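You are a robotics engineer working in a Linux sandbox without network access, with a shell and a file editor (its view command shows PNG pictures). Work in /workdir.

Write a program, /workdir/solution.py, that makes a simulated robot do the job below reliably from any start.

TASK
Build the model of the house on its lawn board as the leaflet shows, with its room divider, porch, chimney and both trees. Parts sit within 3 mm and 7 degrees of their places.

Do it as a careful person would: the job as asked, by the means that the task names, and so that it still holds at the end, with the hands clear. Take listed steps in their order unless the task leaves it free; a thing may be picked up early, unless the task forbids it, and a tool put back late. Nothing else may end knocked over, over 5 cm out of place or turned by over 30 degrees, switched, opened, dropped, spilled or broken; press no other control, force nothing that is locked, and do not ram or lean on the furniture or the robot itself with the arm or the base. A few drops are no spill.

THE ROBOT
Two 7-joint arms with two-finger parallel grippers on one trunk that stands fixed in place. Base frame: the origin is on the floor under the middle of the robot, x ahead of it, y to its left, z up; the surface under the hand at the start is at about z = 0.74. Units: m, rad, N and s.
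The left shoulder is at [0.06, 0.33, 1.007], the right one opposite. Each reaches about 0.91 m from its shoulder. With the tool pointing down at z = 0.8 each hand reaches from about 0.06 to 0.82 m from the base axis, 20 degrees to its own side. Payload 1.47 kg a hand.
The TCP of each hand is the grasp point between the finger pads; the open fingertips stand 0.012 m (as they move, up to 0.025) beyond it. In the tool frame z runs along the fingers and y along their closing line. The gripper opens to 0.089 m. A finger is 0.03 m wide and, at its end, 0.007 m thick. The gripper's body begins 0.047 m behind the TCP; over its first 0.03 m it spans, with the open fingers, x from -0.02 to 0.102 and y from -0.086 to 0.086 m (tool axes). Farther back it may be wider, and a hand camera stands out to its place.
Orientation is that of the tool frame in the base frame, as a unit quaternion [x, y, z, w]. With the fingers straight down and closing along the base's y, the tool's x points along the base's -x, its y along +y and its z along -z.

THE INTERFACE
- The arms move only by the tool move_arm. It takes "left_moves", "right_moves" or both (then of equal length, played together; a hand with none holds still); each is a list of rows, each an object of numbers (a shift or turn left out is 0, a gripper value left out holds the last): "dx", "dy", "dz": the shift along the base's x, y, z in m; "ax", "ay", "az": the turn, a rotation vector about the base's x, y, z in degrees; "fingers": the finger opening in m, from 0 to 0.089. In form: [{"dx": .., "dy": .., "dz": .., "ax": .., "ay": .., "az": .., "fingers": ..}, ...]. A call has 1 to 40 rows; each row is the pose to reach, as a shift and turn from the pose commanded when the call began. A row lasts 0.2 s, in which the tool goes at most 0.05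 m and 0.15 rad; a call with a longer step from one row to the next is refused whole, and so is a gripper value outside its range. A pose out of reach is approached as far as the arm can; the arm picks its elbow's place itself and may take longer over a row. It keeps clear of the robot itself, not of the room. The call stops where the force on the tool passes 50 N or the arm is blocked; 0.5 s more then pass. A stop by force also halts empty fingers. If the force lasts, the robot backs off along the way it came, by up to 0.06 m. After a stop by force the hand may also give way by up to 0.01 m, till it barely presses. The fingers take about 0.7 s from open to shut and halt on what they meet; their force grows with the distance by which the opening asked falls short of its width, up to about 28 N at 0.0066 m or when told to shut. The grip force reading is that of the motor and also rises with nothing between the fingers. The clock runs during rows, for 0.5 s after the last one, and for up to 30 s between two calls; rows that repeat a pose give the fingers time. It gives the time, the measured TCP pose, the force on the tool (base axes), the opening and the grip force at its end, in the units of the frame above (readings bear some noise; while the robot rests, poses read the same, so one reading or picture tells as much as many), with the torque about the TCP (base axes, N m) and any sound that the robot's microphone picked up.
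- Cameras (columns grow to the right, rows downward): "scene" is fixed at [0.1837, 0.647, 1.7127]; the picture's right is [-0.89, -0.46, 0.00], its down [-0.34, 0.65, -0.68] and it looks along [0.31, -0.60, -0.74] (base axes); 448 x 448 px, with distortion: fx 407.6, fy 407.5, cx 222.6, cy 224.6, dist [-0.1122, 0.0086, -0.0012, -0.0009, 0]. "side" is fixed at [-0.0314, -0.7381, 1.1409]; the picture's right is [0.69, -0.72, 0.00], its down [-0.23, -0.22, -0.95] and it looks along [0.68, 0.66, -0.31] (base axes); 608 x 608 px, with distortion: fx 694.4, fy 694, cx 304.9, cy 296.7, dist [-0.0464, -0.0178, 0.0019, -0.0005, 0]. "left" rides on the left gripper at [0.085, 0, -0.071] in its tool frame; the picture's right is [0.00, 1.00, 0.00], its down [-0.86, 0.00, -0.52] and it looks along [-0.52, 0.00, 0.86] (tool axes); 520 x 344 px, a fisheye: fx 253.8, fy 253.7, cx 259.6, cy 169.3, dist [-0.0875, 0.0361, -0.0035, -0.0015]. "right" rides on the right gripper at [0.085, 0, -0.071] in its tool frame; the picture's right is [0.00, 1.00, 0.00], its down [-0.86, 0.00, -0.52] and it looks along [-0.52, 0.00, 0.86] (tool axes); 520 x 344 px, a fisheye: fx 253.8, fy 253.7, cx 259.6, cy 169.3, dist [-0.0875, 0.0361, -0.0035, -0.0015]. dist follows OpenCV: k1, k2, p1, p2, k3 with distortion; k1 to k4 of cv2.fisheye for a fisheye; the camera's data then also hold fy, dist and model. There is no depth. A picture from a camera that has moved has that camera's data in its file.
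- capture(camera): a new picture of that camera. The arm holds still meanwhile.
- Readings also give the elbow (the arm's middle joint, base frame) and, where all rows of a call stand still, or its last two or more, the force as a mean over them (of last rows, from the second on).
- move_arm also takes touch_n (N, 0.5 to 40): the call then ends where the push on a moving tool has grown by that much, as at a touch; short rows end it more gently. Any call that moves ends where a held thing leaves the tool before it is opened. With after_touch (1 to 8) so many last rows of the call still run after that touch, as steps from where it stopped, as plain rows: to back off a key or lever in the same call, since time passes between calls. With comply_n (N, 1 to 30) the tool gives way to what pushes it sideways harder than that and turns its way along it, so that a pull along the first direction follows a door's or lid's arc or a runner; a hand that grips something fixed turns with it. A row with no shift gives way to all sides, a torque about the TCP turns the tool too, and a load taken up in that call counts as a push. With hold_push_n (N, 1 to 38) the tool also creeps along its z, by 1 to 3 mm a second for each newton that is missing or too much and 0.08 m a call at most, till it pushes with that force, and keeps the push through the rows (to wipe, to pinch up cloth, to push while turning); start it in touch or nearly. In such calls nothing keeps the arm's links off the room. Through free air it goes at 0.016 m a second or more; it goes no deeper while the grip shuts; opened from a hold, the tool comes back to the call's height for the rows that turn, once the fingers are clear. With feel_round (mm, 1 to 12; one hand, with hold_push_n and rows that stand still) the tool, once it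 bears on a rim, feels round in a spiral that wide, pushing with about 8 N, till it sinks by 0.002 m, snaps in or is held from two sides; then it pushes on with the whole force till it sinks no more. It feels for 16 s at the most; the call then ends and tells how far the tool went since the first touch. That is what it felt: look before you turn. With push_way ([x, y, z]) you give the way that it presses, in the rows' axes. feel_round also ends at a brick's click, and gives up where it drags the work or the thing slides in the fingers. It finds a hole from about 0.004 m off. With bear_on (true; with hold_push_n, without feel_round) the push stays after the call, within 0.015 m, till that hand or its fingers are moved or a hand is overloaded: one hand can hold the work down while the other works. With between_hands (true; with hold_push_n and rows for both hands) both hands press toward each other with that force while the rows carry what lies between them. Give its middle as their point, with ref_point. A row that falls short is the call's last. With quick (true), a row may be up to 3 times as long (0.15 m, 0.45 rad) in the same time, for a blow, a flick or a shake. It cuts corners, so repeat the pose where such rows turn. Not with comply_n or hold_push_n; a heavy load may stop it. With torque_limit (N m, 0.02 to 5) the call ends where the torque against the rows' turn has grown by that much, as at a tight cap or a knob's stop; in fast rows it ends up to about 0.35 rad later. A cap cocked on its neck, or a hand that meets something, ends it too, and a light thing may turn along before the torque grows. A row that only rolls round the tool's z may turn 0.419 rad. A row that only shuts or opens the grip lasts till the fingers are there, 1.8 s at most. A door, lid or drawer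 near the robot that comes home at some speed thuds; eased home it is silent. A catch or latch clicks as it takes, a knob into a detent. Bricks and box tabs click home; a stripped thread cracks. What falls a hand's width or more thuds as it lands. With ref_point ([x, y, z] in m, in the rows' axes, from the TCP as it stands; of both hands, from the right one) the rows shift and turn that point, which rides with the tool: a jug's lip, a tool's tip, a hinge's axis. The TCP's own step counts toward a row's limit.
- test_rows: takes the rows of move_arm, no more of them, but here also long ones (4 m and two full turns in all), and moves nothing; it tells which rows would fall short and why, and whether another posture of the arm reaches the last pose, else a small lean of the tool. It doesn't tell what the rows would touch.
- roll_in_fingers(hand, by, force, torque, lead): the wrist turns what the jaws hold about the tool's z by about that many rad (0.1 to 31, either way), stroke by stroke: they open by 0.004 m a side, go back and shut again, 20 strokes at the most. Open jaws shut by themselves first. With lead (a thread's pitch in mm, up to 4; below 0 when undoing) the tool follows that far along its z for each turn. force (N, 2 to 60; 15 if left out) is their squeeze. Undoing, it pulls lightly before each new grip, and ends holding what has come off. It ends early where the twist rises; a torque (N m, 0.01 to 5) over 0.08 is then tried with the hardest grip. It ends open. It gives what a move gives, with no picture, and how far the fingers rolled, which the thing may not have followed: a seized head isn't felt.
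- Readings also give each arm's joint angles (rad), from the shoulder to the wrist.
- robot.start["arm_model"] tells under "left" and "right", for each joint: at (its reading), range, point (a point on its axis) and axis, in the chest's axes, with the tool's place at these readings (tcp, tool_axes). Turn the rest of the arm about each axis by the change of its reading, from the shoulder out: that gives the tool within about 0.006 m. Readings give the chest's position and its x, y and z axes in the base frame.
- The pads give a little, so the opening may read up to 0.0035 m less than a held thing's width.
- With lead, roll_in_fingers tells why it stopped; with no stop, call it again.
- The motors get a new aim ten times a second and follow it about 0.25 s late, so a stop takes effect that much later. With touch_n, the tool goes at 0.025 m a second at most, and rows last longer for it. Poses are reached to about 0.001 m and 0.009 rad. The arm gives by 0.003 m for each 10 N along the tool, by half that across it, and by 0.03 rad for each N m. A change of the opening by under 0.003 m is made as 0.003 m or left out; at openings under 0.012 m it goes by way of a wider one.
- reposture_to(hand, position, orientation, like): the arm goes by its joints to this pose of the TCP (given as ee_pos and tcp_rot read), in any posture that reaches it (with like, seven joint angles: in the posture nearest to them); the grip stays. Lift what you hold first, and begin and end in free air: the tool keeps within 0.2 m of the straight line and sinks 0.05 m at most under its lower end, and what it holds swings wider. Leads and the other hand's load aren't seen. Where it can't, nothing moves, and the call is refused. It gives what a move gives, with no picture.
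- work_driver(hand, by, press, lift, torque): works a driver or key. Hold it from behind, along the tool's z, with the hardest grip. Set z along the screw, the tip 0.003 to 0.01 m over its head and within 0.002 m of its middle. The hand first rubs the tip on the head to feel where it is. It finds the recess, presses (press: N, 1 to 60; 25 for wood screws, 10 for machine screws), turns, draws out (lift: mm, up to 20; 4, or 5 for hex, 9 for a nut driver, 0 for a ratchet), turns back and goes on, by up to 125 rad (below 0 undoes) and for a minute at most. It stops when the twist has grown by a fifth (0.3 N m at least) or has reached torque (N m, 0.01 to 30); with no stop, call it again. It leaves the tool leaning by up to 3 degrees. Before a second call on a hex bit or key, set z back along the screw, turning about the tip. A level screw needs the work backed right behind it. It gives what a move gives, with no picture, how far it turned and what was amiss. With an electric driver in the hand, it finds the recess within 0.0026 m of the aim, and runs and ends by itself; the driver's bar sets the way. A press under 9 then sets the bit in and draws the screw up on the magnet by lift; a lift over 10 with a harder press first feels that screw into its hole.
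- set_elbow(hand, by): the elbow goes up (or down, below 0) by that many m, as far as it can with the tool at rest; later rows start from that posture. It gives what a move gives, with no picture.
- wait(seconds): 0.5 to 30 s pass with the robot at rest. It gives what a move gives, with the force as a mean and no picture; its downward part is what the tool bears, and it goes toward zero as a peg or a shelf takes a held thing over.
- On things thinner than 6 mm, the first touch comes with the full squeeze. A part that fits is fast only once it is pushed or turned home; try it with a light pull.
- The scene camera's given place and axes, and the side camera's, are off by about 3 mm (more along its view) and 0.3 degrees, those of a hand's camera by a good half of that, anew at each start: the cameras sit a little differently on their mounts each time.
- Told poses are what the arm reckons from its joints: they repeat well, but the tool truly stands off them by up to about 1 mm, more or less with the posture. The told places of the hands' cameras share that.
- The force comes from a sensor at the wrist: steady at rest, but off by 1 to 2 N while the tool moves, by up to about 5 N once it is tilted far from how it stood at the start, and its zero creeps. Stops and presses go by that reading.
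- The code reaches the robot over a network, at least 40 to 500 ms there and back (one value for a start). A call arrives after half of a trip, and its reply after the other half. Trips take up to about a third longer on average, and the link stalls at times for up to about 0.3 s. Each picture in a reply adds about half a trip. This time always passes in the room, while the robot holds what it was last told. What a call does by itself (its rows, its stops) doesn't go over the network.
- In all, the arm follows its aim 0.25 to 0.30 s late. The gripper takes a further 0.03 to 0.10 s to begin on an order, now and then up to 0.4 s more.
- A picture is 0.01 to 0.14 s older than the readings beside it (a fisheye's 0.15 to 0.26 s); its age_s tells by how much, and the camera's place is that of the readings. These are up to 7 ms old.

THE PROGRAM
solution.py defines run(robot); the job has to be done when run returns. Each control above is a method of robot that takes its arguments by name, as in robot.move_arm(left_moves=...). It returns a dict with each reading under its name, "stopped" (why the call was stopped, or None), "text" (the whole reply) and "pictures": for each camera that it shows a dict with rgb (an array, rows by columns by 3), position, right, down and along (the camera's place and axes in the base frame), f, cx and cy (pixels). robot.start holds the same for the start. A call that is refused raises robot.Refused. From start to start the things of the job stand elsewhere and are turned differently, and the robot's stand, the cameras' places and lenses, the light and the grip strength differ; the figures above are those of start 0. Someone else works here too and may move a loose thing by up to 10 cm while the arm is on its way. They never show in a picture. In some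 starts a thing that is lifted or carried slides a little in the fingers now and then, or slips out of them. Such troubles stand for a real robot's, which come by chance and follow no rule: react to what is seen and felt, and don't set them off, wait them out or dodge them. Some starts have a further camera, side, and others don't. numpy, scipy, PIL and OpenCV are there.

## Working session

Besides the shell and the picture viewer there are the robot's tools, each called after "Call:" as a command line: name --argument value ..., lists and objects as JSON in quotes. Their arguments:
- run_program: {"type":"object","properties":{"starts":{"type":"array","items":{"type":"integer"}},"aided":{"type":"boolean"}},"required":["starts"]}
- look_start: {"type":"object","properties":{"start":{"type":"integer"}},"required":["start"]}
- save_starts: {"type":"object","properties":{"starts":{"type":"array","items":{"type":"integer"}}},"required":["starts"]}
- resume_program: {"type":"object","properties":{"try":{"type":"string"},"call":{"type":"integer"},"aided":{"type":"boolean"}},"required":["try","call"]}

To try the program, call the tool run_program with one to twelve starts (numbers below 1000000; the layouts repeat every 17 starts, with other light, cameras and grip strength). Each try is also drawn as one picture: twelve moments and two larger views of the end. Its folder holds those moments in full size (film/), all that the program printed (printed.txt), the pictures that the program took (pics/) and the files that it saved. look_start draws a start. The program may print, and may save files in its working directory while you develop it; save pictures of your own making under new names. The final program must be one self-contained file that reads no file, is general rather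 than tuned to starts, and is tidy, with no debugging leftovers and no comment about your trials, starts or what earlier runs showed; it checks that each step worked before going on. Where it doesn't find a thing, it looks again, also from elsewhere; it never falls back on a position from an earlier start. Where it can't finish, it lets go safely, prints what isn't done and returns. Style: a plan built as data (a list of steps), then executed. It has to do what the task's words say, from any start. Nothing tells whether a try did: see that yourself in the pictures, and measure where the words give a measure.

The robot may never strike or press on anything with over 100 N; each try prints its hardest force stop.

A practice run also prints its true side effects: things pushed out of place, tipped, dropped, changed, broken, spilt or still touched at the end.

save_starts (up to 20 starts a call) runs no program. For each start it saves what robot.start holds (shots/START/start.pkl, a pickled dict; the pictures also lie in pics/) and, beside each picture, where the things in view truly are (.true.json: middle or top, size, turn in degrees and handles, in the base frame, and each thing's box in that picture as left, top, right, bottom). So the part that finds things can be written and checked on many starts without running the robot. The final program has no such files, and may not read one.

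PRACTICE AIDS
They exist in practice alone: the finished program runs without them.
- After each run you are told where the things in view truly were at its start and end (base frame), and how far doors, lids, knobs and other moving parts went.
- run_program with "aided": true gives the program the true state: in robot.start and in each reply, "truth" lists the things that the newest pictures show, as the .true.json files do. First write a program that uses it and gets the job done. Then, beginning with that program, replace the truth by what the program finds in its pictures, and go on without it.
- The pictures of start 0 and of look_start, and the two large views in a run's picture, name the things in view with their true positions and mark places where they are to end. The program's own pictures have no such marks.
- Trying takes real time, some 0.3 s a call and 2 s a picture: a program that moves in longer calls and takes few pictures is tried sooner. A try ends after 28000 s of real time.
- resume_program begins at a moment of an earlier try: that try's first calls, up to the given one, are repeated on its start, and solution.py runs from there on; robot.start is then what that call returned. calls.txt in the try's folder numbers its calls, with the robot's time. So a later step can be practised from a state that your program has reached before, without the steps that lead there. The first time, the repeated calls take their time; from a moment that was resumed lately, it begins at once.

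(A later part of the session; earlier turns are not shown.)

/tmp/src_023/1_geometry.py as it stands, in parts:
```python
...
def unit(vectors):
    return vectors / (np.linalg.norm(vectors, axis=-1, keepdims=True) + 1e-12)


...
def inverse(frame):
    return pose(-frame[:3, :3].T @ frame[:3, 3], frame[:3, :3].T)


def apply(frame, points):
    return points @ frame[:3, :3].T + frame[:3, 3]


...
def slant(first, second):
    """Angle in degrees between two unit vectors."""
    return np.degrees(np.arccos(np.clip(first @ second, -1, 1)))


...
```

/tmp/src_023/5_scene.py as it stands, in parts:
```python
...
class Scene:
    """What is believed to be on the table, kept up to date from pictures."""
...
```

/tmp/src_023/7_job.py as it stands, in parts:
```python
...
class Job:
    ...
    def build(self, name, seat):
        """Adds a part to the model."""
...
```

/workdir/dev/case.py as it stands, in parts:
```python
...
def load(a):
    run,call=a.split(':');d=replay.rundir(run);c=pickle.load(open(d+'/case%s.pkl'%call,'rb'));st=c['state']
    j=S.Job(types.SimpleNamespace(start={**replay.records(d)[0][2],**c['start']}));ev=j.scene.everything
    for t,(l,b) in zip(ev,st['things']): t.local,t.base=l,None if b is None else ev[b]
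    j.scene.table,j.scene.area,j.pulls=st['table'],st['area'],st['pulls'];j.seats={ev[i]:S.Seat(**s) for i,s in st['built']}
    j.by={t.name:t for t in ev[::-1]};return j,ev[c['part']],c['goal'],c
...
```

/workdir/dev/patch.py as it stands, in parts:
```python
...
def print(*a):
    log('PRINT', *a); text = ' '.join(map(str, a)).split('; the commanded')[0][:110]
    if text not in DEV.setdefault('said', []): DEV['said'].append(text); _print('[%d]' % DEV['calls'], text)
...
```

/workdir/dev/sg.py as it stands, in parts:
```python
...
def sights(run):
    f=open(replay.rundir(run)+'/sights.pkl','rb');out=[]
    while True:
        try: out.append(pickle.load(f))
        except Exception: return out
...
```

View /workdir/view/a.png

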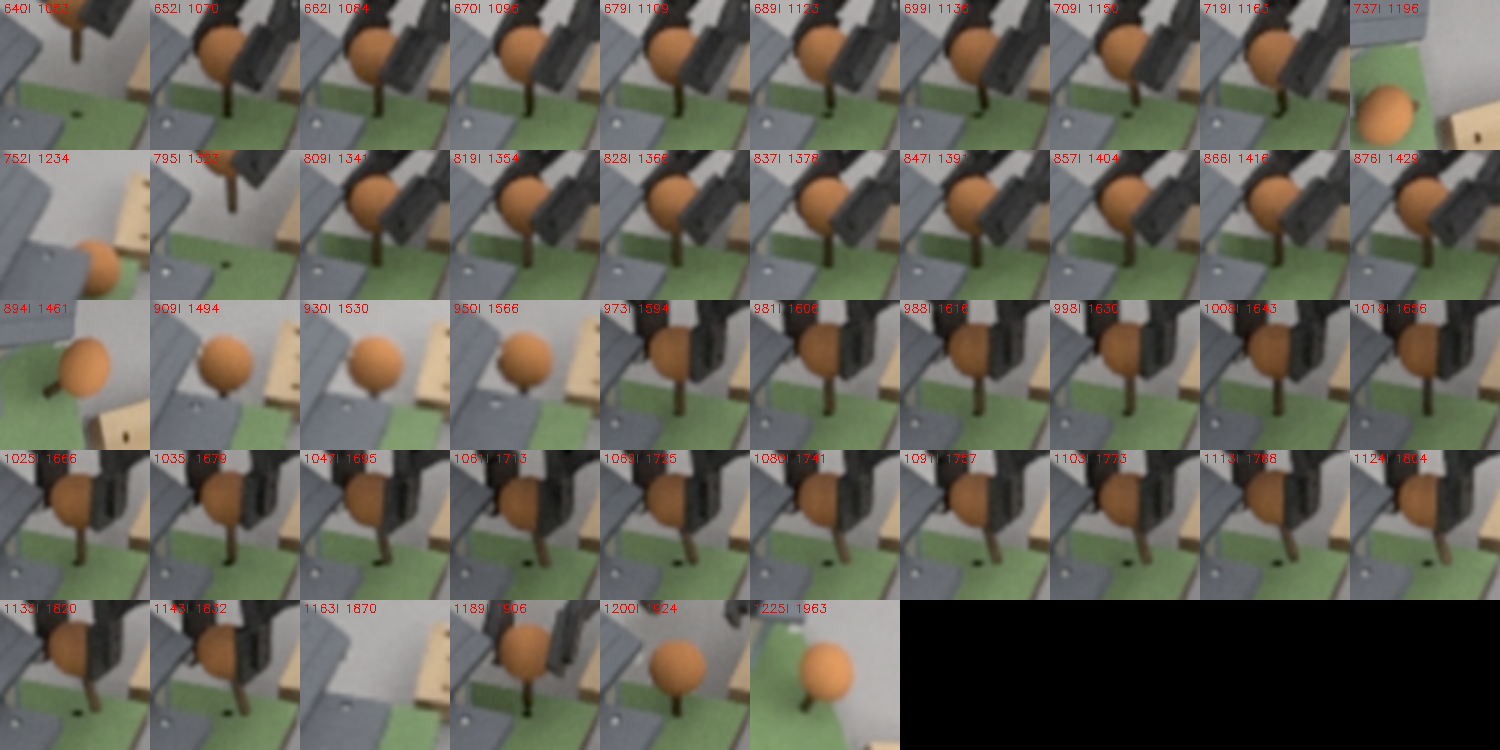

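```bash
cd /workdir/dev; export OMP_NUM_THREADS=1 OPENBLAS_NUM_THREADS=1; cat > x.py <<'EOF'
import glob,pickle,numpy as np,build,collections,sys
S=build.load(5);N=[t.name for t in S.Scene().everything]
out=collections.defaultdict(list)
for d in sorted(sum((glob.glob('/workdir/runs/%s_*'%r) for r in sys.argv[1:]),[])):
    try: f=open(d+'/sights.pkl','rb')
    except Exception: continue
    cur=None
    while True:
        try: r=pickle.load(f)
        except Exception: break
        n=N[r['part']]
        if r['tool'] is None or r['base'] is None or n not in('maple','fir','column','chimney'): continue
        key=(n,r['grasp'].tobytes())
        if key!=cur:
            cur=key;cam=S.apply(S.inverse(r['grasp']),np.array([.085,0,-.071]));e=[d[-12:].replace('_start','.').split('/')[-1],r['views'][0]['call'],S.slant(S.unit(cam),S.Z),0];out[n].append(e)
        e[3]+=bool(len(r['levels']))
for n,L in out.items():
    print(n)
    for lo,hi in ((0,15),(15,28),(28,38),(38,50),(50,180)):
        c=[e[3] for e in L if lo<=e[2]<hi];print('  ',lo,hi,len(c),sorted(collections.Counter(c).items()),[(e[0],e[1]) for e in L if lo<=e[2]<hi and e[3]>3])
EOF
python3 x.py 018 019 020 021
```

```text
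Traceback (most recent call last):
  File "/workdir/dev/x.py", line 16, in <module>
    e[3]+=bool(len(r['levels']))
                   ~^^^^^^^^^^
KeyError: 'levels'
```

```bash
cd /workdir; cmp solution.py /tmp/solution_023.py && echo same; diff -r src /tmp/src_023 && echo src same; wc -l solution.py src/*; ls
```

```text
same
src same
  2319 solution.py
   216 src/1_geometry.py
   224 src/2_models.py
   398 src/3_vision.py
   182 src/4_arms.py
   269 src/5_scene.py
   410 src/6_planner.py
   620 src/7_job.py
  4638 total
data
dev
pics
runs
shots
solution.py
src
start0
view
```

```bash
cd /workdir; cat src/6_planner.py
```

```text
# ---------------------------------------------------------------------------- planning

FLYING_HEIGHT = 0.26    # over the table, where an arm may change its posture
STAND_OFF = 0.045       # from a grasp, where the hand takes its last look
PUSHING_HEIGHTS = (0.5, 6, 12, 19, 21, 30, 45, 60, 80)      # of the fingertips over the table, in mm

# Where a pinched point may lie on the pads (aside of their middle, short of their tips; mm), and at what cost.
ON_POINT = {(0, 12): 0, (0, 7): 0.6, (5, 7): 0.8, (5, 4.5): 1.6, (10, 3.5): 2.5, (12.5, 2.5): 3.5}
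ON_RIM = {(0, 12): 0, (0, 7): 0.3, (0, 4): 0.6, (0, 1): 1, (0, -2): 1.6, (0, -5): 2.5}
ON_SHEET = {(0, 7): 0, (0, 3): 0.3, (0, 1.5): 0.8, (7, 1.5): 1.3, (12, 1.5): 2}


@dataclass(eq=False)
class Pinch:
    """A way to hold a part, in its own frame and in millimetres."""
    across: float           # its width between the pads
    points: list            # the middles between the pads
    pads: dict
    sweep: int = 50         # degrees by which the hand may lean either way round the closing line
    closing: tuple = (0, 1, 0)
    side: tuple = (0, 0, 1)     # from where the hand comes
    snug: tuple = (0, 0, 0)     # a last step of the open fingers, up against a shoulder of the part

    @property
    def width(self):
        return self.across * MM

    @property
    def opening(self):
        return min(self.width + (0.014 if self.across > 30 else 0.011), WIDE_OPEN)

    @cached_property
    def grasps(self):
        """Poses of the tool in the part's frame, and how much worse each holds it than the best."""
        axes = np.array([np.cross(self.closing, self.side), self.closing, self.side]).T
        pads = {(way * aside, depth): cost for (aside, depth), cost in self.pads.items() for way in (1, -1)}
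        holds, costs = [], []
        for point, angle, (aside, depth), flip in itertools.product(
                self.points, range(-self.sweep, self.sweep + 1, 10), pads, (0, 180)):
            rotation = axes @ about(Y, angle) @ about(Z, flip) @ DOWN
            pad = np.array([aside * MM, 0, finger_reach(self.width) - depth * MM])
            holds.append(pose(np.array(point) * MM - rotation @ pad, rotation))
            costs.append(pads[aside, depth] + (np.hypot(*point[:2]) / 50) ** 2)
        return np.array(holds), np.array(costs)


def by_rim(xs, z, across=8, sweep=50):
    return Pinch(across, [(x, 0, z) for x in xs], ON_RIM, sweep)


def by_height(xs, height, sweep=0, pads=ON_SHEET):
    return Pinch(height, [(x, 0, height / 2) for x in xs], pads, sweep, (0, 0, 1), (0, 1, 0))


def by_eave(side):
    down = unit(np.array([0, side, -PITCH]))
    return Pinch(4.7, [(x, 56 * side, 14.65) for x in (0, -35, 35)], ON_RIM, 30, tuple(np.cross(X, down)), tuple(down))


# The first pinch of a part suits its seat; the others are for picking it up where that one can't.
LONG_WALL = by_rim((0, -28, 28, -56, 56), 65), by_rim((-62, 62), 62, sweep=100)
BY_TRUNK = Pinch(8, [(0, 0, 9)], ON_POINT, 130)
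PINCHES = {
    "divider": [by_rim((0, -28, 28), 58), by_rim((-33, 33), 55, sweep=100), by_height((0, -18, 18), 68)],
    "door": [by_rim((0,), 41, sweep=90), Pinch(24, [(0, 0, 41), (0, 0, 30), (0, 0, 18)], ON_SHEET, 100, (1, 0, 0)),
             by_height((0,), 52, 90)],
    "doorway wall": [*LONG_WALL, by_height((-43, 43), 75)],
    "window wall": [*LONG_WALL, by_height((0, -25, 25, -45, 45), 75)],
    "gable": [Pinch(8, [(0, 0, 95), (-28, 0, 80), (28, 0, 80)], ON_RIM), by_rim((-43, 43), 68, sweep=100),
              Pinch(80, [(0, 0, -10.5)], {(0, 3): 0, (0, 1.5): 0.5}, 0, (1, 0, 0), (0, 1, 0), (0, 0, 5.5))],
    "column": [Pinch(10, [(0, 0, 44)], ON_POINT, 100), Pinch(10, [(0, 0, 12), (0, 0, 28)], ON_POINT, 130),
               by_height((0,), 64, 0, {(0, 3.5): 0, (7, 3.5): 0.5, (12, 3.5): 1})],
    "canopy": [Pinch(80, [(0, 0, 5)], ON_SHEET), Pinch(46, [(0, y, 5) for y in (0, -20, 20)], ON_SHEET, 100, (1, 0, 0)),
               Pinch(80, [(-11, 0, 5), (11, 0, 5)], ON_SHEET, 100),
               Pinch(10, [(11, y, 5) for y in (0, -28, 28)], ON_RIM, 100, (0, 0, 1), (1, 0, 0))],
    "roof": [by_rim((0, -25, 25, -50, 50), 57, 9.6), by_eave(1), by_eave(-1)],
    "chimney": [Pinch(22, [(0, 0, 133)], ON_POINT, 100),
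                Pinch(17.7, [(0, 0, z) for z in (105, 70, 35, 12)], ON_POINT, 130)],
    "maple": [Pinch(38, [(0, 0, 45)], ON_POINT, 100), BY_TRUNK],
    "fir": [Pinch(34, [(0, 0, 31)], ON_POINT, 100), Pinch(27, [(0, 0, 48)], ON_POINT, 100), BY_TRUNK],
}


def backed(tool, distance):
    return shifted(tool, -distance * tool[:3, 2])


class Envelope:
    """The room that the gripper needs at some opening, and to shut from there to some width."""

    def __init__(self, opening, fingers=1.5 * MM, body=4 * MM, width=None):
        self.boxes = gripper_boxes(opening)
        self.boxes += np.where(np.arange(len(self.boxes)) < 4, fingers, body)[:, None, None] * [[-1], [1]]
        self.boxes[:2, 1, 2] = finger_reach(width) + 0.5 * MM if width else self.boxes[:2, 1, 2]
        corners = np.vstack([list(itertools.product(*box.T)) for box in self.boxes])
        self.corners = corners[ConvexHull(corners).vertices]

    @property
    def cloud(self):
        return np.vstack([np.mgrid[tuple(slice(a, b, 1j * (2 + (b - a) // 0.012)) for a, b in box.T)].reshape(3, -1).T
                          for box in self.boxes])

    def extent(self, tools, axis):
        """The corners' coordinates along an axis of the base."""
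        return tools[..., axis, :3] @ self.corners.T + tools[..., axis, 3:]

    def hits(self, tool, cloud):
        points = within(self.corners, tool, cloud, 0)
        return any(np.all((points > low) & (points < high), axis=1).any() for low, high in self.boxes)


@dataclass
class Transfer:
    """A way for one hand to move a part."""
    hand: Hand
    pinch: Pinch
    start: np.ndarray       # the part's pose before
    goal: np.ndarray        # and after
    hold: np.ndarray        # the tool's pose in the part's frame
    joints: np.ndarray      # the posture in which the hand arrives over the part
    descent: list           # the tool's poses from there to its stand-off
    route: list             # and from over the start to over the goal


class Planner:
    """Chooses hands, grasps and paths that keep clear of what is in the scene."""

    def __init__(self, scene, hands):
        self.scene, self.hands, self.tried = scene, hands, []

    def ascent(self, hand, tool):
        """Poses from this one up to the flying height, drawing in as far as the arm needs to."""
        path, top = [tool], self.scene.table + FLYING_HEIGHT
        limit = max(0.96, hand.arm.stretch(tool))
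        while path[-1][2, 3] < top - MM:
            tool = shifted(tool, Z * min(0.04, top - tool[2, 3]))
            while hand.arm.stretch(tool) > limit:
                tool = shifted(tool, 0.005 * unit((hand.arm.shoulder - tool[:3, 3]) * [1, 1, 0]))
            path.append(tool)
        return path

    def strain(self, tools, envelope, farthest):
        """How awkward poses of the tool are for each hand; infinite where they can't be had."""
        tilt = np.degrees(np.arccos(np.clip(-tools[..., 2, 2], -1, 1)))
        heights = envelope.extent(tools, 2) - self.scene.table
        room = np.all((heights > 0) & (envelope.extent(tools, 0) < farthest + 0.15 * heights), axis=-1)
        costs = []
        for hand in self.hands:
            stretch = hand.arm.stretch(tools)
            cost = (tilt / 35) ** 2 + (np.maximum(stretch - 0.9, 0) / 0.05) ** 2 + 0.5 * stretch \
                + np.maximum(np.abs(hand.arm.roll(tools)) - 2.3, 0) * 2
            costs.append(np.where(room & (stretch < 0.985), cost, np.inf))
        return np.array(costs)

    def options(self, part, pinch, frames):
        """The part's poses that look like these, the tool's poses for each grasp of them, and their strain."""
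        alike = (np.asarray(frames)[:, None] @ part.symmetries()).reshape(-1, 4, 4)
        tools = alike @ pinch.grasps[0][:, None]
        board = self.scene.stands["board"]
        farthest = np.maximum((alike[:, 0, :3] @ part.shape.hull.T + alike[:, 0, 3:]).max(axis=1, keepdims=True),
                              apply(board.frame, board.shape.hull)[:, 0].max()) + 0.055
        return alike, tools, self.strain(tools, Envelope(pinch.opening, 0.5 * MM, width=pinch.width), farthest)

    def effort(self, part, frame):
        """The least strain with which a part can be held at some pose."""
        pinch = PINCHES[part.name][0]
        return np.min(self.options(part, pinch, [frame])[2].min(axis=(0, 2)) + pinch.grasps[1])

    def transfers(self, part, starts, goals, ignoring=(), hands=None, besides=()):
        """Ways to move a part from one of some poses to one of some others, the easiest first."""
        if not len(starts) or not len(goals):
            return
        if np.array_equal(starts[0], part.stance) and part.is_under(set(self.scene.strays) - {part, *ignoring}):
            return
        cloud = self.scene.cloud(without=(part, *ignoring))
        clouds = np.vstack([cloud, *besides]), cloud
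        for pinch in PINCHES[part.name]:
            yield from self.transfers_by(pinch, hands or self.hands, part, starts, goals, clouds)

    def transfers_by(self, pinch, hands, part, starts, goals, clouds):
        """The ways with one kind of pinch; the clouds are what must be kept clear of at the start and at the goal."""
        holds, penalties = pinch.grasps
        penalties = np.array([penalties + sum(0.2 + 0.5 * (np.abs(holds - hold)[:, 2].max(axis=1) < 0.003)
                                              for *whose, hold in self.tried if whose == [part, hand])
                              + (0 if hand in hands else np.inf) for hand in self.hands])
        shut, spread = Envelope(pinch.width + 1.5 * MM, 0, 2 * MM), Envelope(pinch.opening, width=pinch.width)
        frames, tools, costs = zip(*(self.options(part, pinch, each) for each in (starts, goals)))
        totals = costs[0].min(axis=2) + costs[1].min(axis=2) + penalties

        @lru_cache(maxsize=None)
        def is_free(end, grasp, index):
            tool = tools[end][grasp, index]
            return not any(spread.hits(each, clouds[end]) for each in (
                tool, backed(tool, STAND_OFF / 2), backed(tool, STAND_OFF),
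                shifted(tool, 0.02 * Z), shifted(tool, 0.05 * Z)))

        routes = 0
        while totals.min() < np.inf and routes < 25:
            side, grasp = np.unravel_index(totals.argmin(), totals.shape)
            hand, (first, second) = self.hands[side], (cost[side, grasp] for cost in costs)
            rolls = [hand.arm.roll(each[grasp]) for each in tools]
            pairs = first[:, None] + second + 0.15 * np.abs(rolls[0][:, None] - rolls[1])
            i, j = np.unravel_index(pairs.argmin(), pairs.shape)
            pick, place = tools[0][grasp, i], tools[1][grasp, j]
            if shut.hits(holds[grasp], part.shape.cloud):
                first[:] = np.inf
            elif not is_free(0, grasp, i):
                first[i] = np.inf
            elif not is_free(1, grasp, j) or hand.arm.posture(place) is None:
                second[j] = np.inf
            elif not (arrival := self.arrival(hand, pick, spread, clouds[0])):
                first[i] = np.inf
            else:
                second[j], routes = np.inf, routes + 1
                route = self.route(hand, part.shape, holds[grasp], pick, place, arrival[0], pinch.opening, clouds[1])
                if route:
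                    start = frames[0][i - i % len(part.symmetries())]
                    hold = inverse(start) @ pick
                    yield Transfer(hand, pinch, start, place @ inverse(hold), hold, *arrival[1:], route)
            totals[side, grasp] = first.min() + second.min() + penalties[side, grasp]

    def can_lift(self, part, frame, ignoring=()):
        return any(self.transfers(part, [frame], [shifted(frame, 0.2 * Z - 0.1 * X)], ignoring))

    def detours(self, part, spots, ignoring=(), onward=None):
        """Ways to lay a part on one of some spots; with onward, on one from which that finds a way."""
        for first in range(0, len(spots) * self.can_lift(part, part.frame, ignoring), 12):
            goals = spots[first:first + 12]
            if onward:
                goals = [plan.start for plan in itertools.islice(onward(goals, ignoring), 3)]
            yield from self.transfers(part, [part.frame], goals, ignoring)

    def meetings(self, part, giver):
        """Poses in which one hand may hold a part out to the other."""
        point = max(0.48, self.scene.area[0, 0] + 0.07), 0, self.scene.table + 0.21
        flips = (0,) if len(part.symmetries()) > 1 else (0, 180)
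        for heading, tilt, flip in itertools.product((0, 25, -25), (45, 62), flips):
            meeting = pose(rotation=about(Z, heading) @ about(X, tilt * giver.outward) @ about(Z, flip))
            yield shifted(meeting, point - apply(meeting, part.shape.middle))

    def takeover(self, part, giver, pinch, meeting, hold, goals, ignoring=(), margin=0.005):
        """A way for the other hand to take a part that is held out on to one of some poses, or None."""
        body = Envelope(pinch.opening, margin, 2 * margin).cloud
        takers = [hand for hand in self.hands if hand is not giver]
        return next(self.transfers(part, [meeting], goals, ignoring, takers, [apply(meeting @ hold, body)]), None)

    def handovers(self, part, starts, goals, ignoring=()):
        """Ways for one hand to hold a part out so that the other can take it on to one of some poses."""
        if part.shape.radius > 0.05 and any(self.can_lift(part, start, ignoring) for start in starts[:3]):
            for giver, meeting in itertools.chain(*zip(*([(hand, each) for each in self.meetings(part, hand)]
                                                         for hand in self.hands))):
                for plan in itertools.islice(self.transfers(part, starts, [meeting], ignoring, [giver]), 4):
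                    if self.takeover(part, giver, plan.pinch, plan.goal, plan.hold, goals, ignoring):
                        yield plan

    def stroke(self, point, way, axes, opening, headings, cloud):
        """A hand, its pose with the fingertips at a point, and its arrival there, for a push along a way; or None."""
        envelope, nearest_first = Envelope(opening), self.hands[::1 if point[1] > 0 else -1]
        for lean, heading, hand in itertools.product((0, 15, 30, 45), headings, nearest_first):
            tool = pose(rotation=axes @ about(Z, 90) @ about(Y, -lean) @ about(Z, heading) @ DOWN)
            corners = apply(tool, envelope.corners)
            tool = shifted(tool, point - corners[corners[:, 2] < corners[:, 2].min() + MM].mean(axis=0))
            path = [tool, *trace([tool, shifted(tool, way)], 0.01)]
            if hand.arm.stretch(np.array(path)).max() < 0.98 and not any(envelope.hits(each, cloud) for each in path):
                arrival = self.arrival(hand, tool, envelope, self.scene.cloud())
                if arrival and hand.arm.follow(path, arrival[0]) is not None:
                    return hand, tool, arrival

    def room(self, part, frame, cloud):
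        """How far a part at some pose is from the points of a cloud that stand up beside it, 5 cm at most."""
        beside = cloud[cloud[:, 2] > apply(frame, part.shape.hull)[:, 2].min() + 3 * MM]
        return part.shape.depth(within(part.shape.hull, frame, beside, 0.05)).min(initial=0.05)

    def escapes(self, part, cloud):
        """Ways along which a part could slide to where it has more room, the most promising first."""
        (near, right), (far, left) = self.scene.area
        low, high = np.sort([(near + 0.03, right), (min(far, 0.7), left), part.middle[:2]], axis=0)[::2]
        stands = [thing for thing in self.scene.around(part) if thing.name in self.scene.stands]
        ways, found = [stand.frame[:3, :3] @ about(Z, degrees) @ X for degrees in range(0, 360, 45)
                       for stand in stands or [self.scene.stands["board"]]], []
        for way in ways:
            doubt = 0.025 * sum(whose == [part] and way @ old > 0.9 for *whose, old in self.tried)
            for length in np.arange(1, 25) / 100:
                end = part.middle + length * way
                if np.any((end[:2] < low - MM) | (end[:2] > high + MM)):
                    break
                if touches(part.shape, shifted(part.frame, length * way + 3 * MM * Z), cloud, -2.5 * MM):
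                    found.append((0.1 + doubt + 0.02 * way[0], 0.04 * way, None))     # a nudge may still free it
                    break
                if length in (0.02, 0.03, 0.05, 0.08, 0.12, 0.16, 0.2, 0.24):
                    frame = self.scene.dropped(part, shifted(part.frame, (length - 0.005) * way))
                    cost = 0.1 * length + 0.2 * max(end[0] - 0.62, 0) - self.room(part, frame, cloud)
                    found.append((cost + doubt, length * way, frame))
        found.sort(key=lambda each: each[0])
        yield from (way for _, way, frame in found[:10] if frame is not None and self.can_lift(part, frame))
        yield from (way for _, way, _ in found)

    def contacts(self, part, way):
        """Where the shut fingertips may start, beside a part or on it, how far short of it, and turned how far."""
        way, centre = unit(way), apply(part.frame, part.shape.centre)
        points = apply(part.frame, part.shape.cloud)
        points = points[np.abs((points - centre) @ np.cross(Z, way)) < 0.015]
        for height, (half, turns) in itertools.product(PUSHING_HEIGHTS, ((0.007, (90, -90)), (0.015, (0, 180)))):
            level = self.scene.table + height * MM
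            if np.any(points[:, 2] > level + 4 * MM):
                back = ((points[points[:, 2] > level] - centre) @ way).min() - half - 0.006
                yield np.r_[(centre + back * way)[:2], level], 0.006, turns
        top = apply(part.frame, part.shape.facing(part.frame[2, :3]))
        for aim in (centre + share * part.shape.radius * way for share in (0, 0.3, 0.5)):
            point = top[np.argmin(np.linalg.norm((top - aim)[:, :2], axis=1) - 0.1 * top[:, 2])]
            for aside in (0 * X, X, -X, Y, -Y):
                yield point + 0.005 * aside, 0, (90, -90, 0, 180)

    def slides(self, part):
        """Ways to slide a part that can't be pinched, the fingertips' run-up (none from above), and their stroke."""
        cloud, axes = self.scene.cloud(without=[part]), self.scene.stands["board"].frame[:3, :3]
        for way in self.escapes(part, cloud):
            bearing = np.degrees(np.arctan2(-way @ axes[:, 0], way @ axes[:, 1]))
            for point, run_up, turns in self.contacts(part, way):
                if stroke := self.stroke(point, way + run_up * unit(way), axes, 0, np.add(turns, bearing), cloud):
                    yield way, run_up, stroke

    def arrival(self, hand, pick, envelope, cloud):
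        """The posture at a grasp, that at the flying height over it, and the way down to the stand-off."""
        path = self.ascent(hand, backed(pick, STAND_OFF))
        if len(path) < 3:
            path.append(backed(path[-1], 0.08))
        low = hand.arm.posture(pick)
        high = None if low is None else hand.arm.follow(path, low)
        if high is not None and not any(envelope.hits(tool, cloud) for tool in path):
            return low, high, path[::-1]

    def route(self, hand, shape, hold, pick, place, joints, opening, cloud):
        """The lowest free way over from one grasp pose to another that the arm can follow, or None."""
        if np.all(np.less(gap(pick, place), (0.015, 12))):
            return [shifted(pick, 0.012 * Z), shifted(place, 0.014 * Z)]
        change = Rotation.from_matrix(place[:3, :3] @ pick[:3, :3].T)
        spin = (2 * np.arctan2(*change.as_quat()[2:]) + np.pi) % (2 * np.pi) - np.pi
        lean = turn_vector(turn(-spin * Z) @ change.as_matrix())
        envelope, inward = Envelope(opening, 0.01, 0.01), unit((hand.arm.shoulder - pick[:3, 3]) * [1, 1, 0])
        for spin, bow in itertools.product((spin, spin - 2 * np.pi * np.sign(spin)), (0, 0.08)):
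            count = 2 + int(max(gap(pick, place)[0] / 0.03, (abs(spin) + np.linalg.norm(lean)) / 0.13))
            path = np.array([pose(between(pick, place, share)[:3, 3] + bow * np.sin(np.pi * share) * inward,
                                  turn(share * spin * Z) @ turn(share * lean) @ pick[:3, :3])
                             for share in np.linspace(0, 1, count)])
            path[:, 2, 3] += 0.03
            if hand.arm.stretch(path).max() > 0.99 or hand.arm.follow(path, joints) is None:
                continue
            for tool in path:
                while envelope.hits(tool, cloud) or touches(shape, tool @ inverse(hold), cloud, 0.015) \
                        or min(envelope.extent(tool, 2).min(), apply(tool @ inverse(hold), shape.hull)[:, 2].min()) \
                        < self.scene.table + 0.015:
                    tool[2, 3] += 0.01
            steps = np.abs(np.arange(count)[:, None] - np.arange(count))
            path[:, 2, 3] = np.max(path[:, 2, 3] - 0.012 * np.maximum(steps - 1, 0), axis=1)
            if hand.arm.stretch(path).max() < 0.99 and hand.arm.follow([*path, place], joints) is not None:
                return list(path)

    def onward(self, hand, part, goal):
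        """The way for a part that is in the hand already."""
        hold = inverse(part.local)
        return self.route(hand, part.shape, hold, hand.frame, goal @ hold, hand.joints, hand.width,
                          self.scene.cloud(without=[part]))

    def restings(self, hand, part, spots):
        """Poses on some spots, and ways there, in which a hand can let go of the part that it holds."""
        goals = (np.array(spots).reshape(-1, 1, 4, 4) @ part.symmetries()).reshape(-1, 4, 4)
        envelope, cloud = Envelope(hand.pinch.opening, 0.5 * MM), self.scene.cloud(without=[part])
        costs = self.strain(goals @ inverse(part.local), envelope, 1)[self.hands.index(hand)]
        for k in np.argsort(costs)[:40]:
            if costs[k] < np.inf and not envelope.hits(goals[k] @ inverse(part.local), cloud):
                if route := self.onward(hand, part, goals[k]):
                    yield goals[k], route

    def spots(self, part, reserved):
        """Free places on the table for a part: first as it lies now, but turned anyhow, and the roomiest first."""
        cell, (low, high) = 0.005, self.scene.area
        taken = np.vstack([self.scene.cloud(without=[part]), *reserved])[:, :2]
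        free = np.ones(((high - low) / cell + 1).astype(int), np.uint8)
        cells = ((taken - low) / cell).astype(int)
        free[tuple(cells[np.all((cells >= 0) & (cells < free.shape), axis=1)].T)] = 0
        room = cv2.distanceTransform(free, cv2.DIST_L2, 3) * cell
        grid = np.mgrid[low[0]:high[0]:0.02, low[1]:high[1]:0.02].reshape(2, -1).T
        spots = []
        for attitude in sorted(part.attitudes(), key=part.nearness, reverse=True):
            found = []
            for degrees in range(0, 360, 30):
                frame = part.resting(about(Z, degrees) @ attitude, self.scene.table)
                outline = apply(frame, part.shape.cloud[::len(part.shape.cloud) // 80])[:, :2]
                places = grid[np.all((grid + outline.min(axis=0) > low) & (grid + outline.max(axis=0) < high), axis=1)]
                cells = ((places[:, None] + outline - low) / cell).astype(int)
                clear = np.minimum(room[cells[..., 0], cells[..., 1]].min(axis=1), 0.05)
                worth = np.minimum(clear, places[:, 0] + outline[:, 0].min() - low[0] + 0.02) \
                    - 0.05 * np.linalg.norm(places - part.middle[:2], axis=1) - 0.2 * np.maximum(places[:, 0] - 0.62, 0)
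                found += [(worth[k], shifted(frame, np.r_[places[k], 0]))
                          for k in np.argsort(-worth)[:90:6] if clear[k] > 0.02]
            spots += [frame for _, frame in sorted(found, key=lambda pair: -pair[0])[:96]]
        return spots

    def lookout(self, hand, point):
        """A pose of the tool from which its camera watches a point from the side, and the posture there."""
        for degrees, distance in itertools.product((70, 50, 90), (0.23, 0.27)):
            rotation = about(Z, -hand.outward * degrees)
            tool = pose(np.r_[point[:2], self.scene.table + 0.235] - distance * rotation[:, 0],
                        rotation @ about(Y, -25) @ DOWN)
            joints = hand.arm.posture(tool)
            if joints is not None:
                yield tool, joints
```

```bash
cd /workdir; sed -n 1,330p src/7_job.py
```

```text
# ---------------------------------------------------------------------------- the job

@dataclass
class Seat:
    """Where a part goes, and how it is brought there."""
    place: np.ndarray           # its pose on the board or stand
    gates: tuple = (12,)        # heights over that, in mm, at which the aim is checked
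    aside: tuple = (0, 0)       # how far, in mm, it keeps from its neighbours on the way down


PLAN = [
    ("survey",),
    ("draw_near", "rack", 3.3),
    ("build", "divider", Seat(socket(-35, 25, 90))),
    ("build", "door", Seat(socket(0, -26))),
    ("build", "doorway wall", Seat(socket(0, -26), (72, 48, 12), (0, -2.5))),
    ("draw_near", "board", 3.5),
    ("build", "window wall", Seat(socket(0, 76), (72, 12), (0, 2.5))),
    ("build", "gable", Seat(socket(81, 25, 90), (79, 12), (2.5, 0))),
    ("build", "gable", Seat(socket(-81, 25, 90), (79, 12), (-2.5, 0))),
    ("push_back", "rack"),
    ("build", "column", Seat(socket(-28, -54))),
    ("build", "column", Seat(socket(28, -54))),
    ("inspect",),
    ("build", "canopy", Seat(socket(0, -54, 90, 48), (23, 11), (0, -2))),
    ("build", "roof", Seat(socket(0, 25, 0, 55.5))),
    ("build", "chimney", Seat(socket(50, 53), (109, 12))),
    ("push_back", "board"),
    ("build", "maple", Seat(socket(122, -55))),
    ("build", "fir", Seat(socket(-122, -55))),
    ("inspect",),
    ("withdraw",),
]
SURVEY = [(0.42, 0.38, 30), (0.62, 0.36, 25), (0.62, 0.10, 0), (0.42, 0.10, 0)]     # x, outward, heading
SECOND_LOOK = [(0.60, 0.50, -40), (0.65, 0.30, -70), (0.62, 0.05, -150), (0.48, 0.15, -100)]
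NUDGES = [(0, 0), (0, 0), (1, 0), (-1, 0), (0, 1), (0, -1), (2, 0), (-2, 0)]        # mm, while seeking a slot
ATTEMPTS = 12
LEEWAY = 0.025      # how far from its place the board or the rack may be left


class Job:
    """Carries out the steps of the plan."""

    def __init__(self, robot):
        self.hands = [Hand(robot, side) for side in HANDS]
        self.scene = Scene()
        self.planner = Planner(self.scene, self.hands)
        self.board = self.scene.stands["board"]
        self.seats = {}     # of the parts that are due so far, in their order
        self.pulls = {}     # where the board or the rack stood, and how it was drawn from there

    # ------------------------------------------------------------------ getting about

    def other(self, hand):
        return self.hands[hand is self.hands[0]]

    def fly(self, hand, goal, joints=None):
        """Takes a hand up, and over to a pose at the flying height."""
        rise = self.planner.ascent(hand, hand.frame)[1:]
        if rise:
            hand.move(*rise, step=0.045)
        joints = hand.arm.posture(goal) if joints is None else joints
        try:
            hand.reposture(goal, joints)
        except Trouble:
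            hand.shift(0.06 * unit(self.resting(hand)[:3, 3] - hand.frame[:3, 3]))
            hand.reposture(goal, joints)

    def resting(self, hand):
        return pose((*RESTING * [1, hand.outward], self.scene.table + FLYING_HEIGHT + 0.02),
                    about(Z, -70 * hand.outward) @ about(Y, -25) @ DOWN)

    def rest(self, hand):
        goal = self.resting(hand)
        if gap(hand.frame, goal)[0] > 0.01:
            self.fly(hand, goal)

    def watch(self, worker, tool):
        """Brings the other hand to where it sees the worker set a part down; gives the hands that can look."""
        watcher, room = self.other(worker), Envelope(WIDE_OPEN, 0.04, 0.04)
        body = gripper_shade(WIDE_OPEN).cloud
        cloud = np.vstack([self.scene.cloud(), apply(worker.frame, body), apply(tool, body)])
        for goal, _ in self.planner.lookout(watcher, tool[:3, 3] + 0.03 * tool[:3, 2]):
            if not any(room.hits(each, cloud) for each in trace([watcher.frame, goal], 0.05)) \
                    and watcher.can_follow([goal]):
                watcher.move(goal, step=0.045, fingers=WIDE_OPEN)
                return [worker, watcher]
        return [worker]

    # ------------------------------------------------------------------ looking

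    def look(self, hand, with_tint=False):
        view = hand.look()
        view.table, view.grippers = self.scene.table, [thing for each in self.hands for thing in each.outline()]
        view.balance(self.scene.known, (0.25, 0.1, 0.05) if with_tint else (0.06, 0.06), with_tint)
        return view

    def sweep(self, hand, stations, with_tint=False):
        """Pictures of one half of the table."""
        self.rest(self.other(hand))
        views = []
        for x, outward, heading in stations:
            tool = pose((x, outward * hand.outward, self.scene.table + FLYING_HEIGHT + 0.02),
                        about(Z, heading * hand.outward) @ DOWN)
            if not views:
                self.fly(hand, tool)
            hand.move(tool, step=0.045, **({} if self.scene.group(hand.tool)[1:] else {"fingers": WIDE_OPEN}))
            views.append(self.look(hand, with_tint))
        return views

    def survey(self):
        views = []
        for hand in self.hands:
            views += self.sweep(hand, SURVEY, with_tint=True)
            hand.calibrate(views[-len(SURVEY):])
        for root in self.scene.loose * 2:
            if self.scene.locate(root, views) and root is self.board:
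                self.scene.table = self.board.frame[2, 3] - BOARD_HEIGHT * MM
        self.find_all()
        self.scene.chart(views)

    def find(self, root):
        """Makes sure that it is known where a loose thing is; if it has been missed before, by more pictures."""
        views = []
        for stations in (SURVEY, SECOND_LOOK):
            if root.local is None:
                views += [view for hand in self.hands for view in self.sweep(hand, stations)]
                if stations is SECOND_LOOK or not root.misses:
                    for other in [*(other for other in self.scene.loose if other.local is not None), root]:
                        self.scene.locate(other, views)
        if root.local is None:
            raise Trouble(f"the {root.name} is nowhere to be seen")

    def find_all(self):
        for root in self.scene.loose:
            self.find(root)

    def remeasure(self, base, views):
        if base and not self.scene.locate(base, views):
            base.lose()
            raise Trouble(f"the {base.name} is not where it was")

    def sight(self, hands, part, base, **options):
        """Measures a part, held or standing, and the board or stand under it, in the same pictures."""
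        views = [self.look(hand) for hand in hands]
        self.remeasure(base, views)
        self.scene.track(part, base, views, **options)

    def look_over(self):
        """Sees from both sides how the parts of the model stand that later ones don't cover."""
        parts, views = [part for part in self.seats if part.base is self.board], []
        for hand in self.hands if parts else ():
            self.rest(self.other(hand))
            for goal, joints in itertools.islice(self.planner.lookout(hand, self.board.middle), 1):
                self.fly(hand, goal, joints)
                views.append(self.look(hand))
        if views:
            self.remeasure(self.board, views)
            for part in [part for k, part in enumerate(parts) if not part.is_under(parts[k + 1:])]:
                self.scene.confirm(part, views, settled=True)

    # ------------------------------------------------------------------ handling one part

    def take(self, part, plan):
        """Looks at a part from above and from close by, and pinches it."""
        hand, giver, root = plan.hand, self.other(plan.hand), part.base or part
        self.planner.tried.append((part, hand, plan.hold))
        if root is not giver.tool:
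            self.rest(giver)
        self.fly(hand, plan.descent[0], plan.joints)
        for path in (None, plan.descent):
            if path:
                hand.move(*path, fingers=plan.pinch.opening)
            view = self.look(hand)
            self.scene.review(view)
            if root is giver.tool:
                self.scene.track(part, None, [self.look(giver), view])
            elif not self.scene.locate(root, [view]):
                root.doubt()
                raise Trouble("it is not where it was")
            if np.any(np.greater(gap(part.stance @ plan.hold, plan.start @ plan.hold), (0.008, 8))):
                raise Trouble("it has moved")
        if part.base in self.scene.stands.values():
            self.scene.track(part, root, [view])
        self.pinch(part, plan)
        if root is giver.tool:
            giver.grip(giver.pinch.opening)
            giver.move(backed(giver.frame, 2 * STAND_OFF), step=0.015)
            self.rest(giver)

    def pinch(self, part, plan):
        """Goes in from the stand-off and shuts the fingers on a part."""
        hand, tool, handed = plan.hand, part.stance @ plan.hold, part.base is self.other(plan.hand).tool
        if not hand.can_follow([tool] if handed else [tool, *plan.route[::4], plan.route[-1], plan.goal @ plan.hold]):
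            raise Trouble("the arm can't follow the path")
        lean = apply((part.frame - part.stance) @ plan.hold, 0.012 * Z)
        hand.move(shifted(backed(tool, STAND_OFF - 0.01), lean))
        if np.linalg.norm(lean) > 0.003:
            hand.approach(shifted(tool, lean))
        hand.approach(tool)
        part.frame = part.stance
        underside = apply(part.frame, part.shape.hull)[:, 2].min()
        clearance = Envelope(plan.pinch.opening, 0).extent(tool, 2).min() - underside
        if part.base is None and clearance < 0.007 and plan.pinch.across < 30:
            hand.hover(clearance)
        if any(plan.pinch.snug):
            step = part.frame[:3, :3] @ plan.pinch.snug * MM
            hand.shift(step, step=1.5 * MM, touch=4)
            part.frame = shifted(part.frame, (hand.frame - tool)[:3, 3] - 0.6 * step)
        hand.grip(0)
        if hand.width < 0.002 and not handed:
            part.doubt()
        if not -0.004 < hand.width - plan.pinch.width < 0.002:
            raise Trouble(f"the fingers closed on {hand.width / MM:.1f} mm")
        error = inverse(hand.frame) @ part.frame @ plan.hold
        hand.pinch, part.base = plan.pinch, hand.tool
        part.local = pose(error[:3, 3] * [1, 0, 1], turn(turn_vector(error[:3, :3]) * Y)) @ inverse(plan.hold)
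        part.grasped = part.local

    def holds(self, hand, part):
        return part.base is hand.tool and hand.width > hand.pinch.width - 0.005

    def carry(self, hand, part, goal, route=None):
        """Lifts the held part and takes it over to above a pose."""
        route = route or self.planner.onward(hand, part, goal)
        if not route:
            raise Trouble("it can't be carried there")
        hand.shift(min(0.015, route[0][2, 3] - hand.frame[2, 3]) * Z, step=0.005)
        hand.move(*route, step=0.032)

    def steer(self, hand, part, goal):
        """Brings the held part to a pose near by, as exactly as the arm allows."""
        if np.linalg.norm((goal - part.frame)[:2, 3]) > 0.02:
            raise Trouble("it is no longer over its place")
        hand.move(goal @ inverse(part.local), step=0.01)
        for _ in range(3):
            error = goal[:3, 3] - part.frame[:3, 3]
            if np.linalg.norm(error[:2]) < 0.35 * MM:
                break
            hand.shift(error)

    def insert(self, hand, part, base, place, seat):
        """Lowers the held part through its gates into its seat, and lets go of it there."""
        def goal(height, aside=(0, 0)):
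            return shifted(base.frame @ place, base.frame[:3, :3] @ np.r_[aside, height] * MM)

        def height():
            return (part.frame[2, 3] - goal(0)[2, 3]) / MM

        def levels():
            return goal(0)[2, 3], goal(FOOT)[2, 3]

        hands = self.watch(hand, goal(0) @ inverse(part.local))
        self.sight(hands, part, base)
        for gate in [gate for gate in seat.gates if gate < height() + 20]:
            for nudge in NUDGES:
                self.steer(hand, part, goal(height(), np.add(seat.aside, nudge)))
                if hand.shift((gate - height()) * MM * Z, step=0.005, touch=5):
                    self.sight(hands, part, base, settled=True)
                    break
                self.sight(hands, part, base, levels=levels())
                hand.shift(0.008 * Z)
            else:
                raise Trouble("something is in its way")
        drift = np.zeros(2)     # by how much the arm comes down beside its aim
        for nudge in NUDGES:
            aim = np.multiply(seat.aside, 0.1) + nudge
            self.steer(hand, part, goal(seat.gates[-1], aim - drift))
            hand.shift(-(height() + 6) * MM * Z, step=1.5 * MM, touch=7)
            if 1.2 < height() < FOOT - 1.2:
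                hand.shift(-(height() + 3) * MM * Z, step=1.5 * MM, touch=12)
            self.sight(hands, part, base, settled=True, levels=levels())
            if np.max(apply(part.frame - goal(0), part.shape.hull)[:, 2]) < 3.8 * MM:
                break
            drift = np.clip(drift + 0.6 * ((part.frame - goal(0, aim))[:3, 3] @ base.frame[:3, :2]) / MM, -2, 2)
            hand.shift((seat.gates[-1] - height() + 2) * MM * Z, step=0.005)
            self.sight(hands, part, base)
        else:
            hand.shift((seat.gates[0] + 5 - height()) * MM * Z, step=0.005)
            raise Trouble("it does not go home")
        self.release(hand, part, base)
        part.local, views = place, [self.look(each) for each in hands]
        self.remeasure(base, views)
        self.scene.confirm(part, views)
        if not part.sits(base, place):
            raise Trouble("it did not stay in its place")

    def lay_down(self, hand, part, goal):
        """Sets the held part on the table."""
        self.sight(self.watch(hand, goal @ inverse(part.local)), part, None)
        hand.move(shifted(goal @ inverse(part.local), 0.012 * Z), step=0.02)
        hand.shift(-0.015 * Z, step=1.5 * MM, touch=4)
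        self.release(hand, part, None)
        if not self.scene.locate(part, [self.look(hand)]):
            part.lose()
            raise Trouble(f"the {part.name} did not stay where it was laid")

    def release(self, hand, part, base):
        part.attach(base)
        hand.grip(hand.pinch.opening)
        hand.move(backed(hand.frame, STAND_OFF), step=0.012)

    def free_hands(self):
        """Opens the hands after a mishap; what they still hold is set down on the table."""
        for hand in self.hands:
            for part in self.scene.group(hand.tool)[1:]:
                if not self.holds(hand, part):
                    part.lose()
            is_low = hand.frame[2, 3] < self.scene.table + FLYING_HEIGHT
            if is_low and hand.width < 0.085 and not self.scene.group(hand.tool)[1:]:
                hand.grip(min(hand.width + 0.012, WIDE_OPEN))
                hand.move(backed(hand.frame, 0.03), step=0.012)
        for hand in self.hands:
            for part in self.scene.group(hand.tool)[1:]:
                self.set_aside(hand, part)

    def set_aside(self, hand, part):
        """Lays the held part on a free spot, or else lowers it where it is until it rests."""
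        self.rest(self.other(hand))
        for goal, route in self.planner.restings(hand, part, self.free_spots(part)):
            self.carry(hand, part, goal, route)
            return self.lay_down(hand, part, goal)
        hand.shift((self.scene.table - hand.frame[2, 3]) * Z, step=0.005, touch=4)
        self.release(hand, part, None)
        part.lose()

    def persist(self, what, action, remedy=None):
        """Tries an action a few times; after each mishap it frees the hands and sees how things stand."""
```

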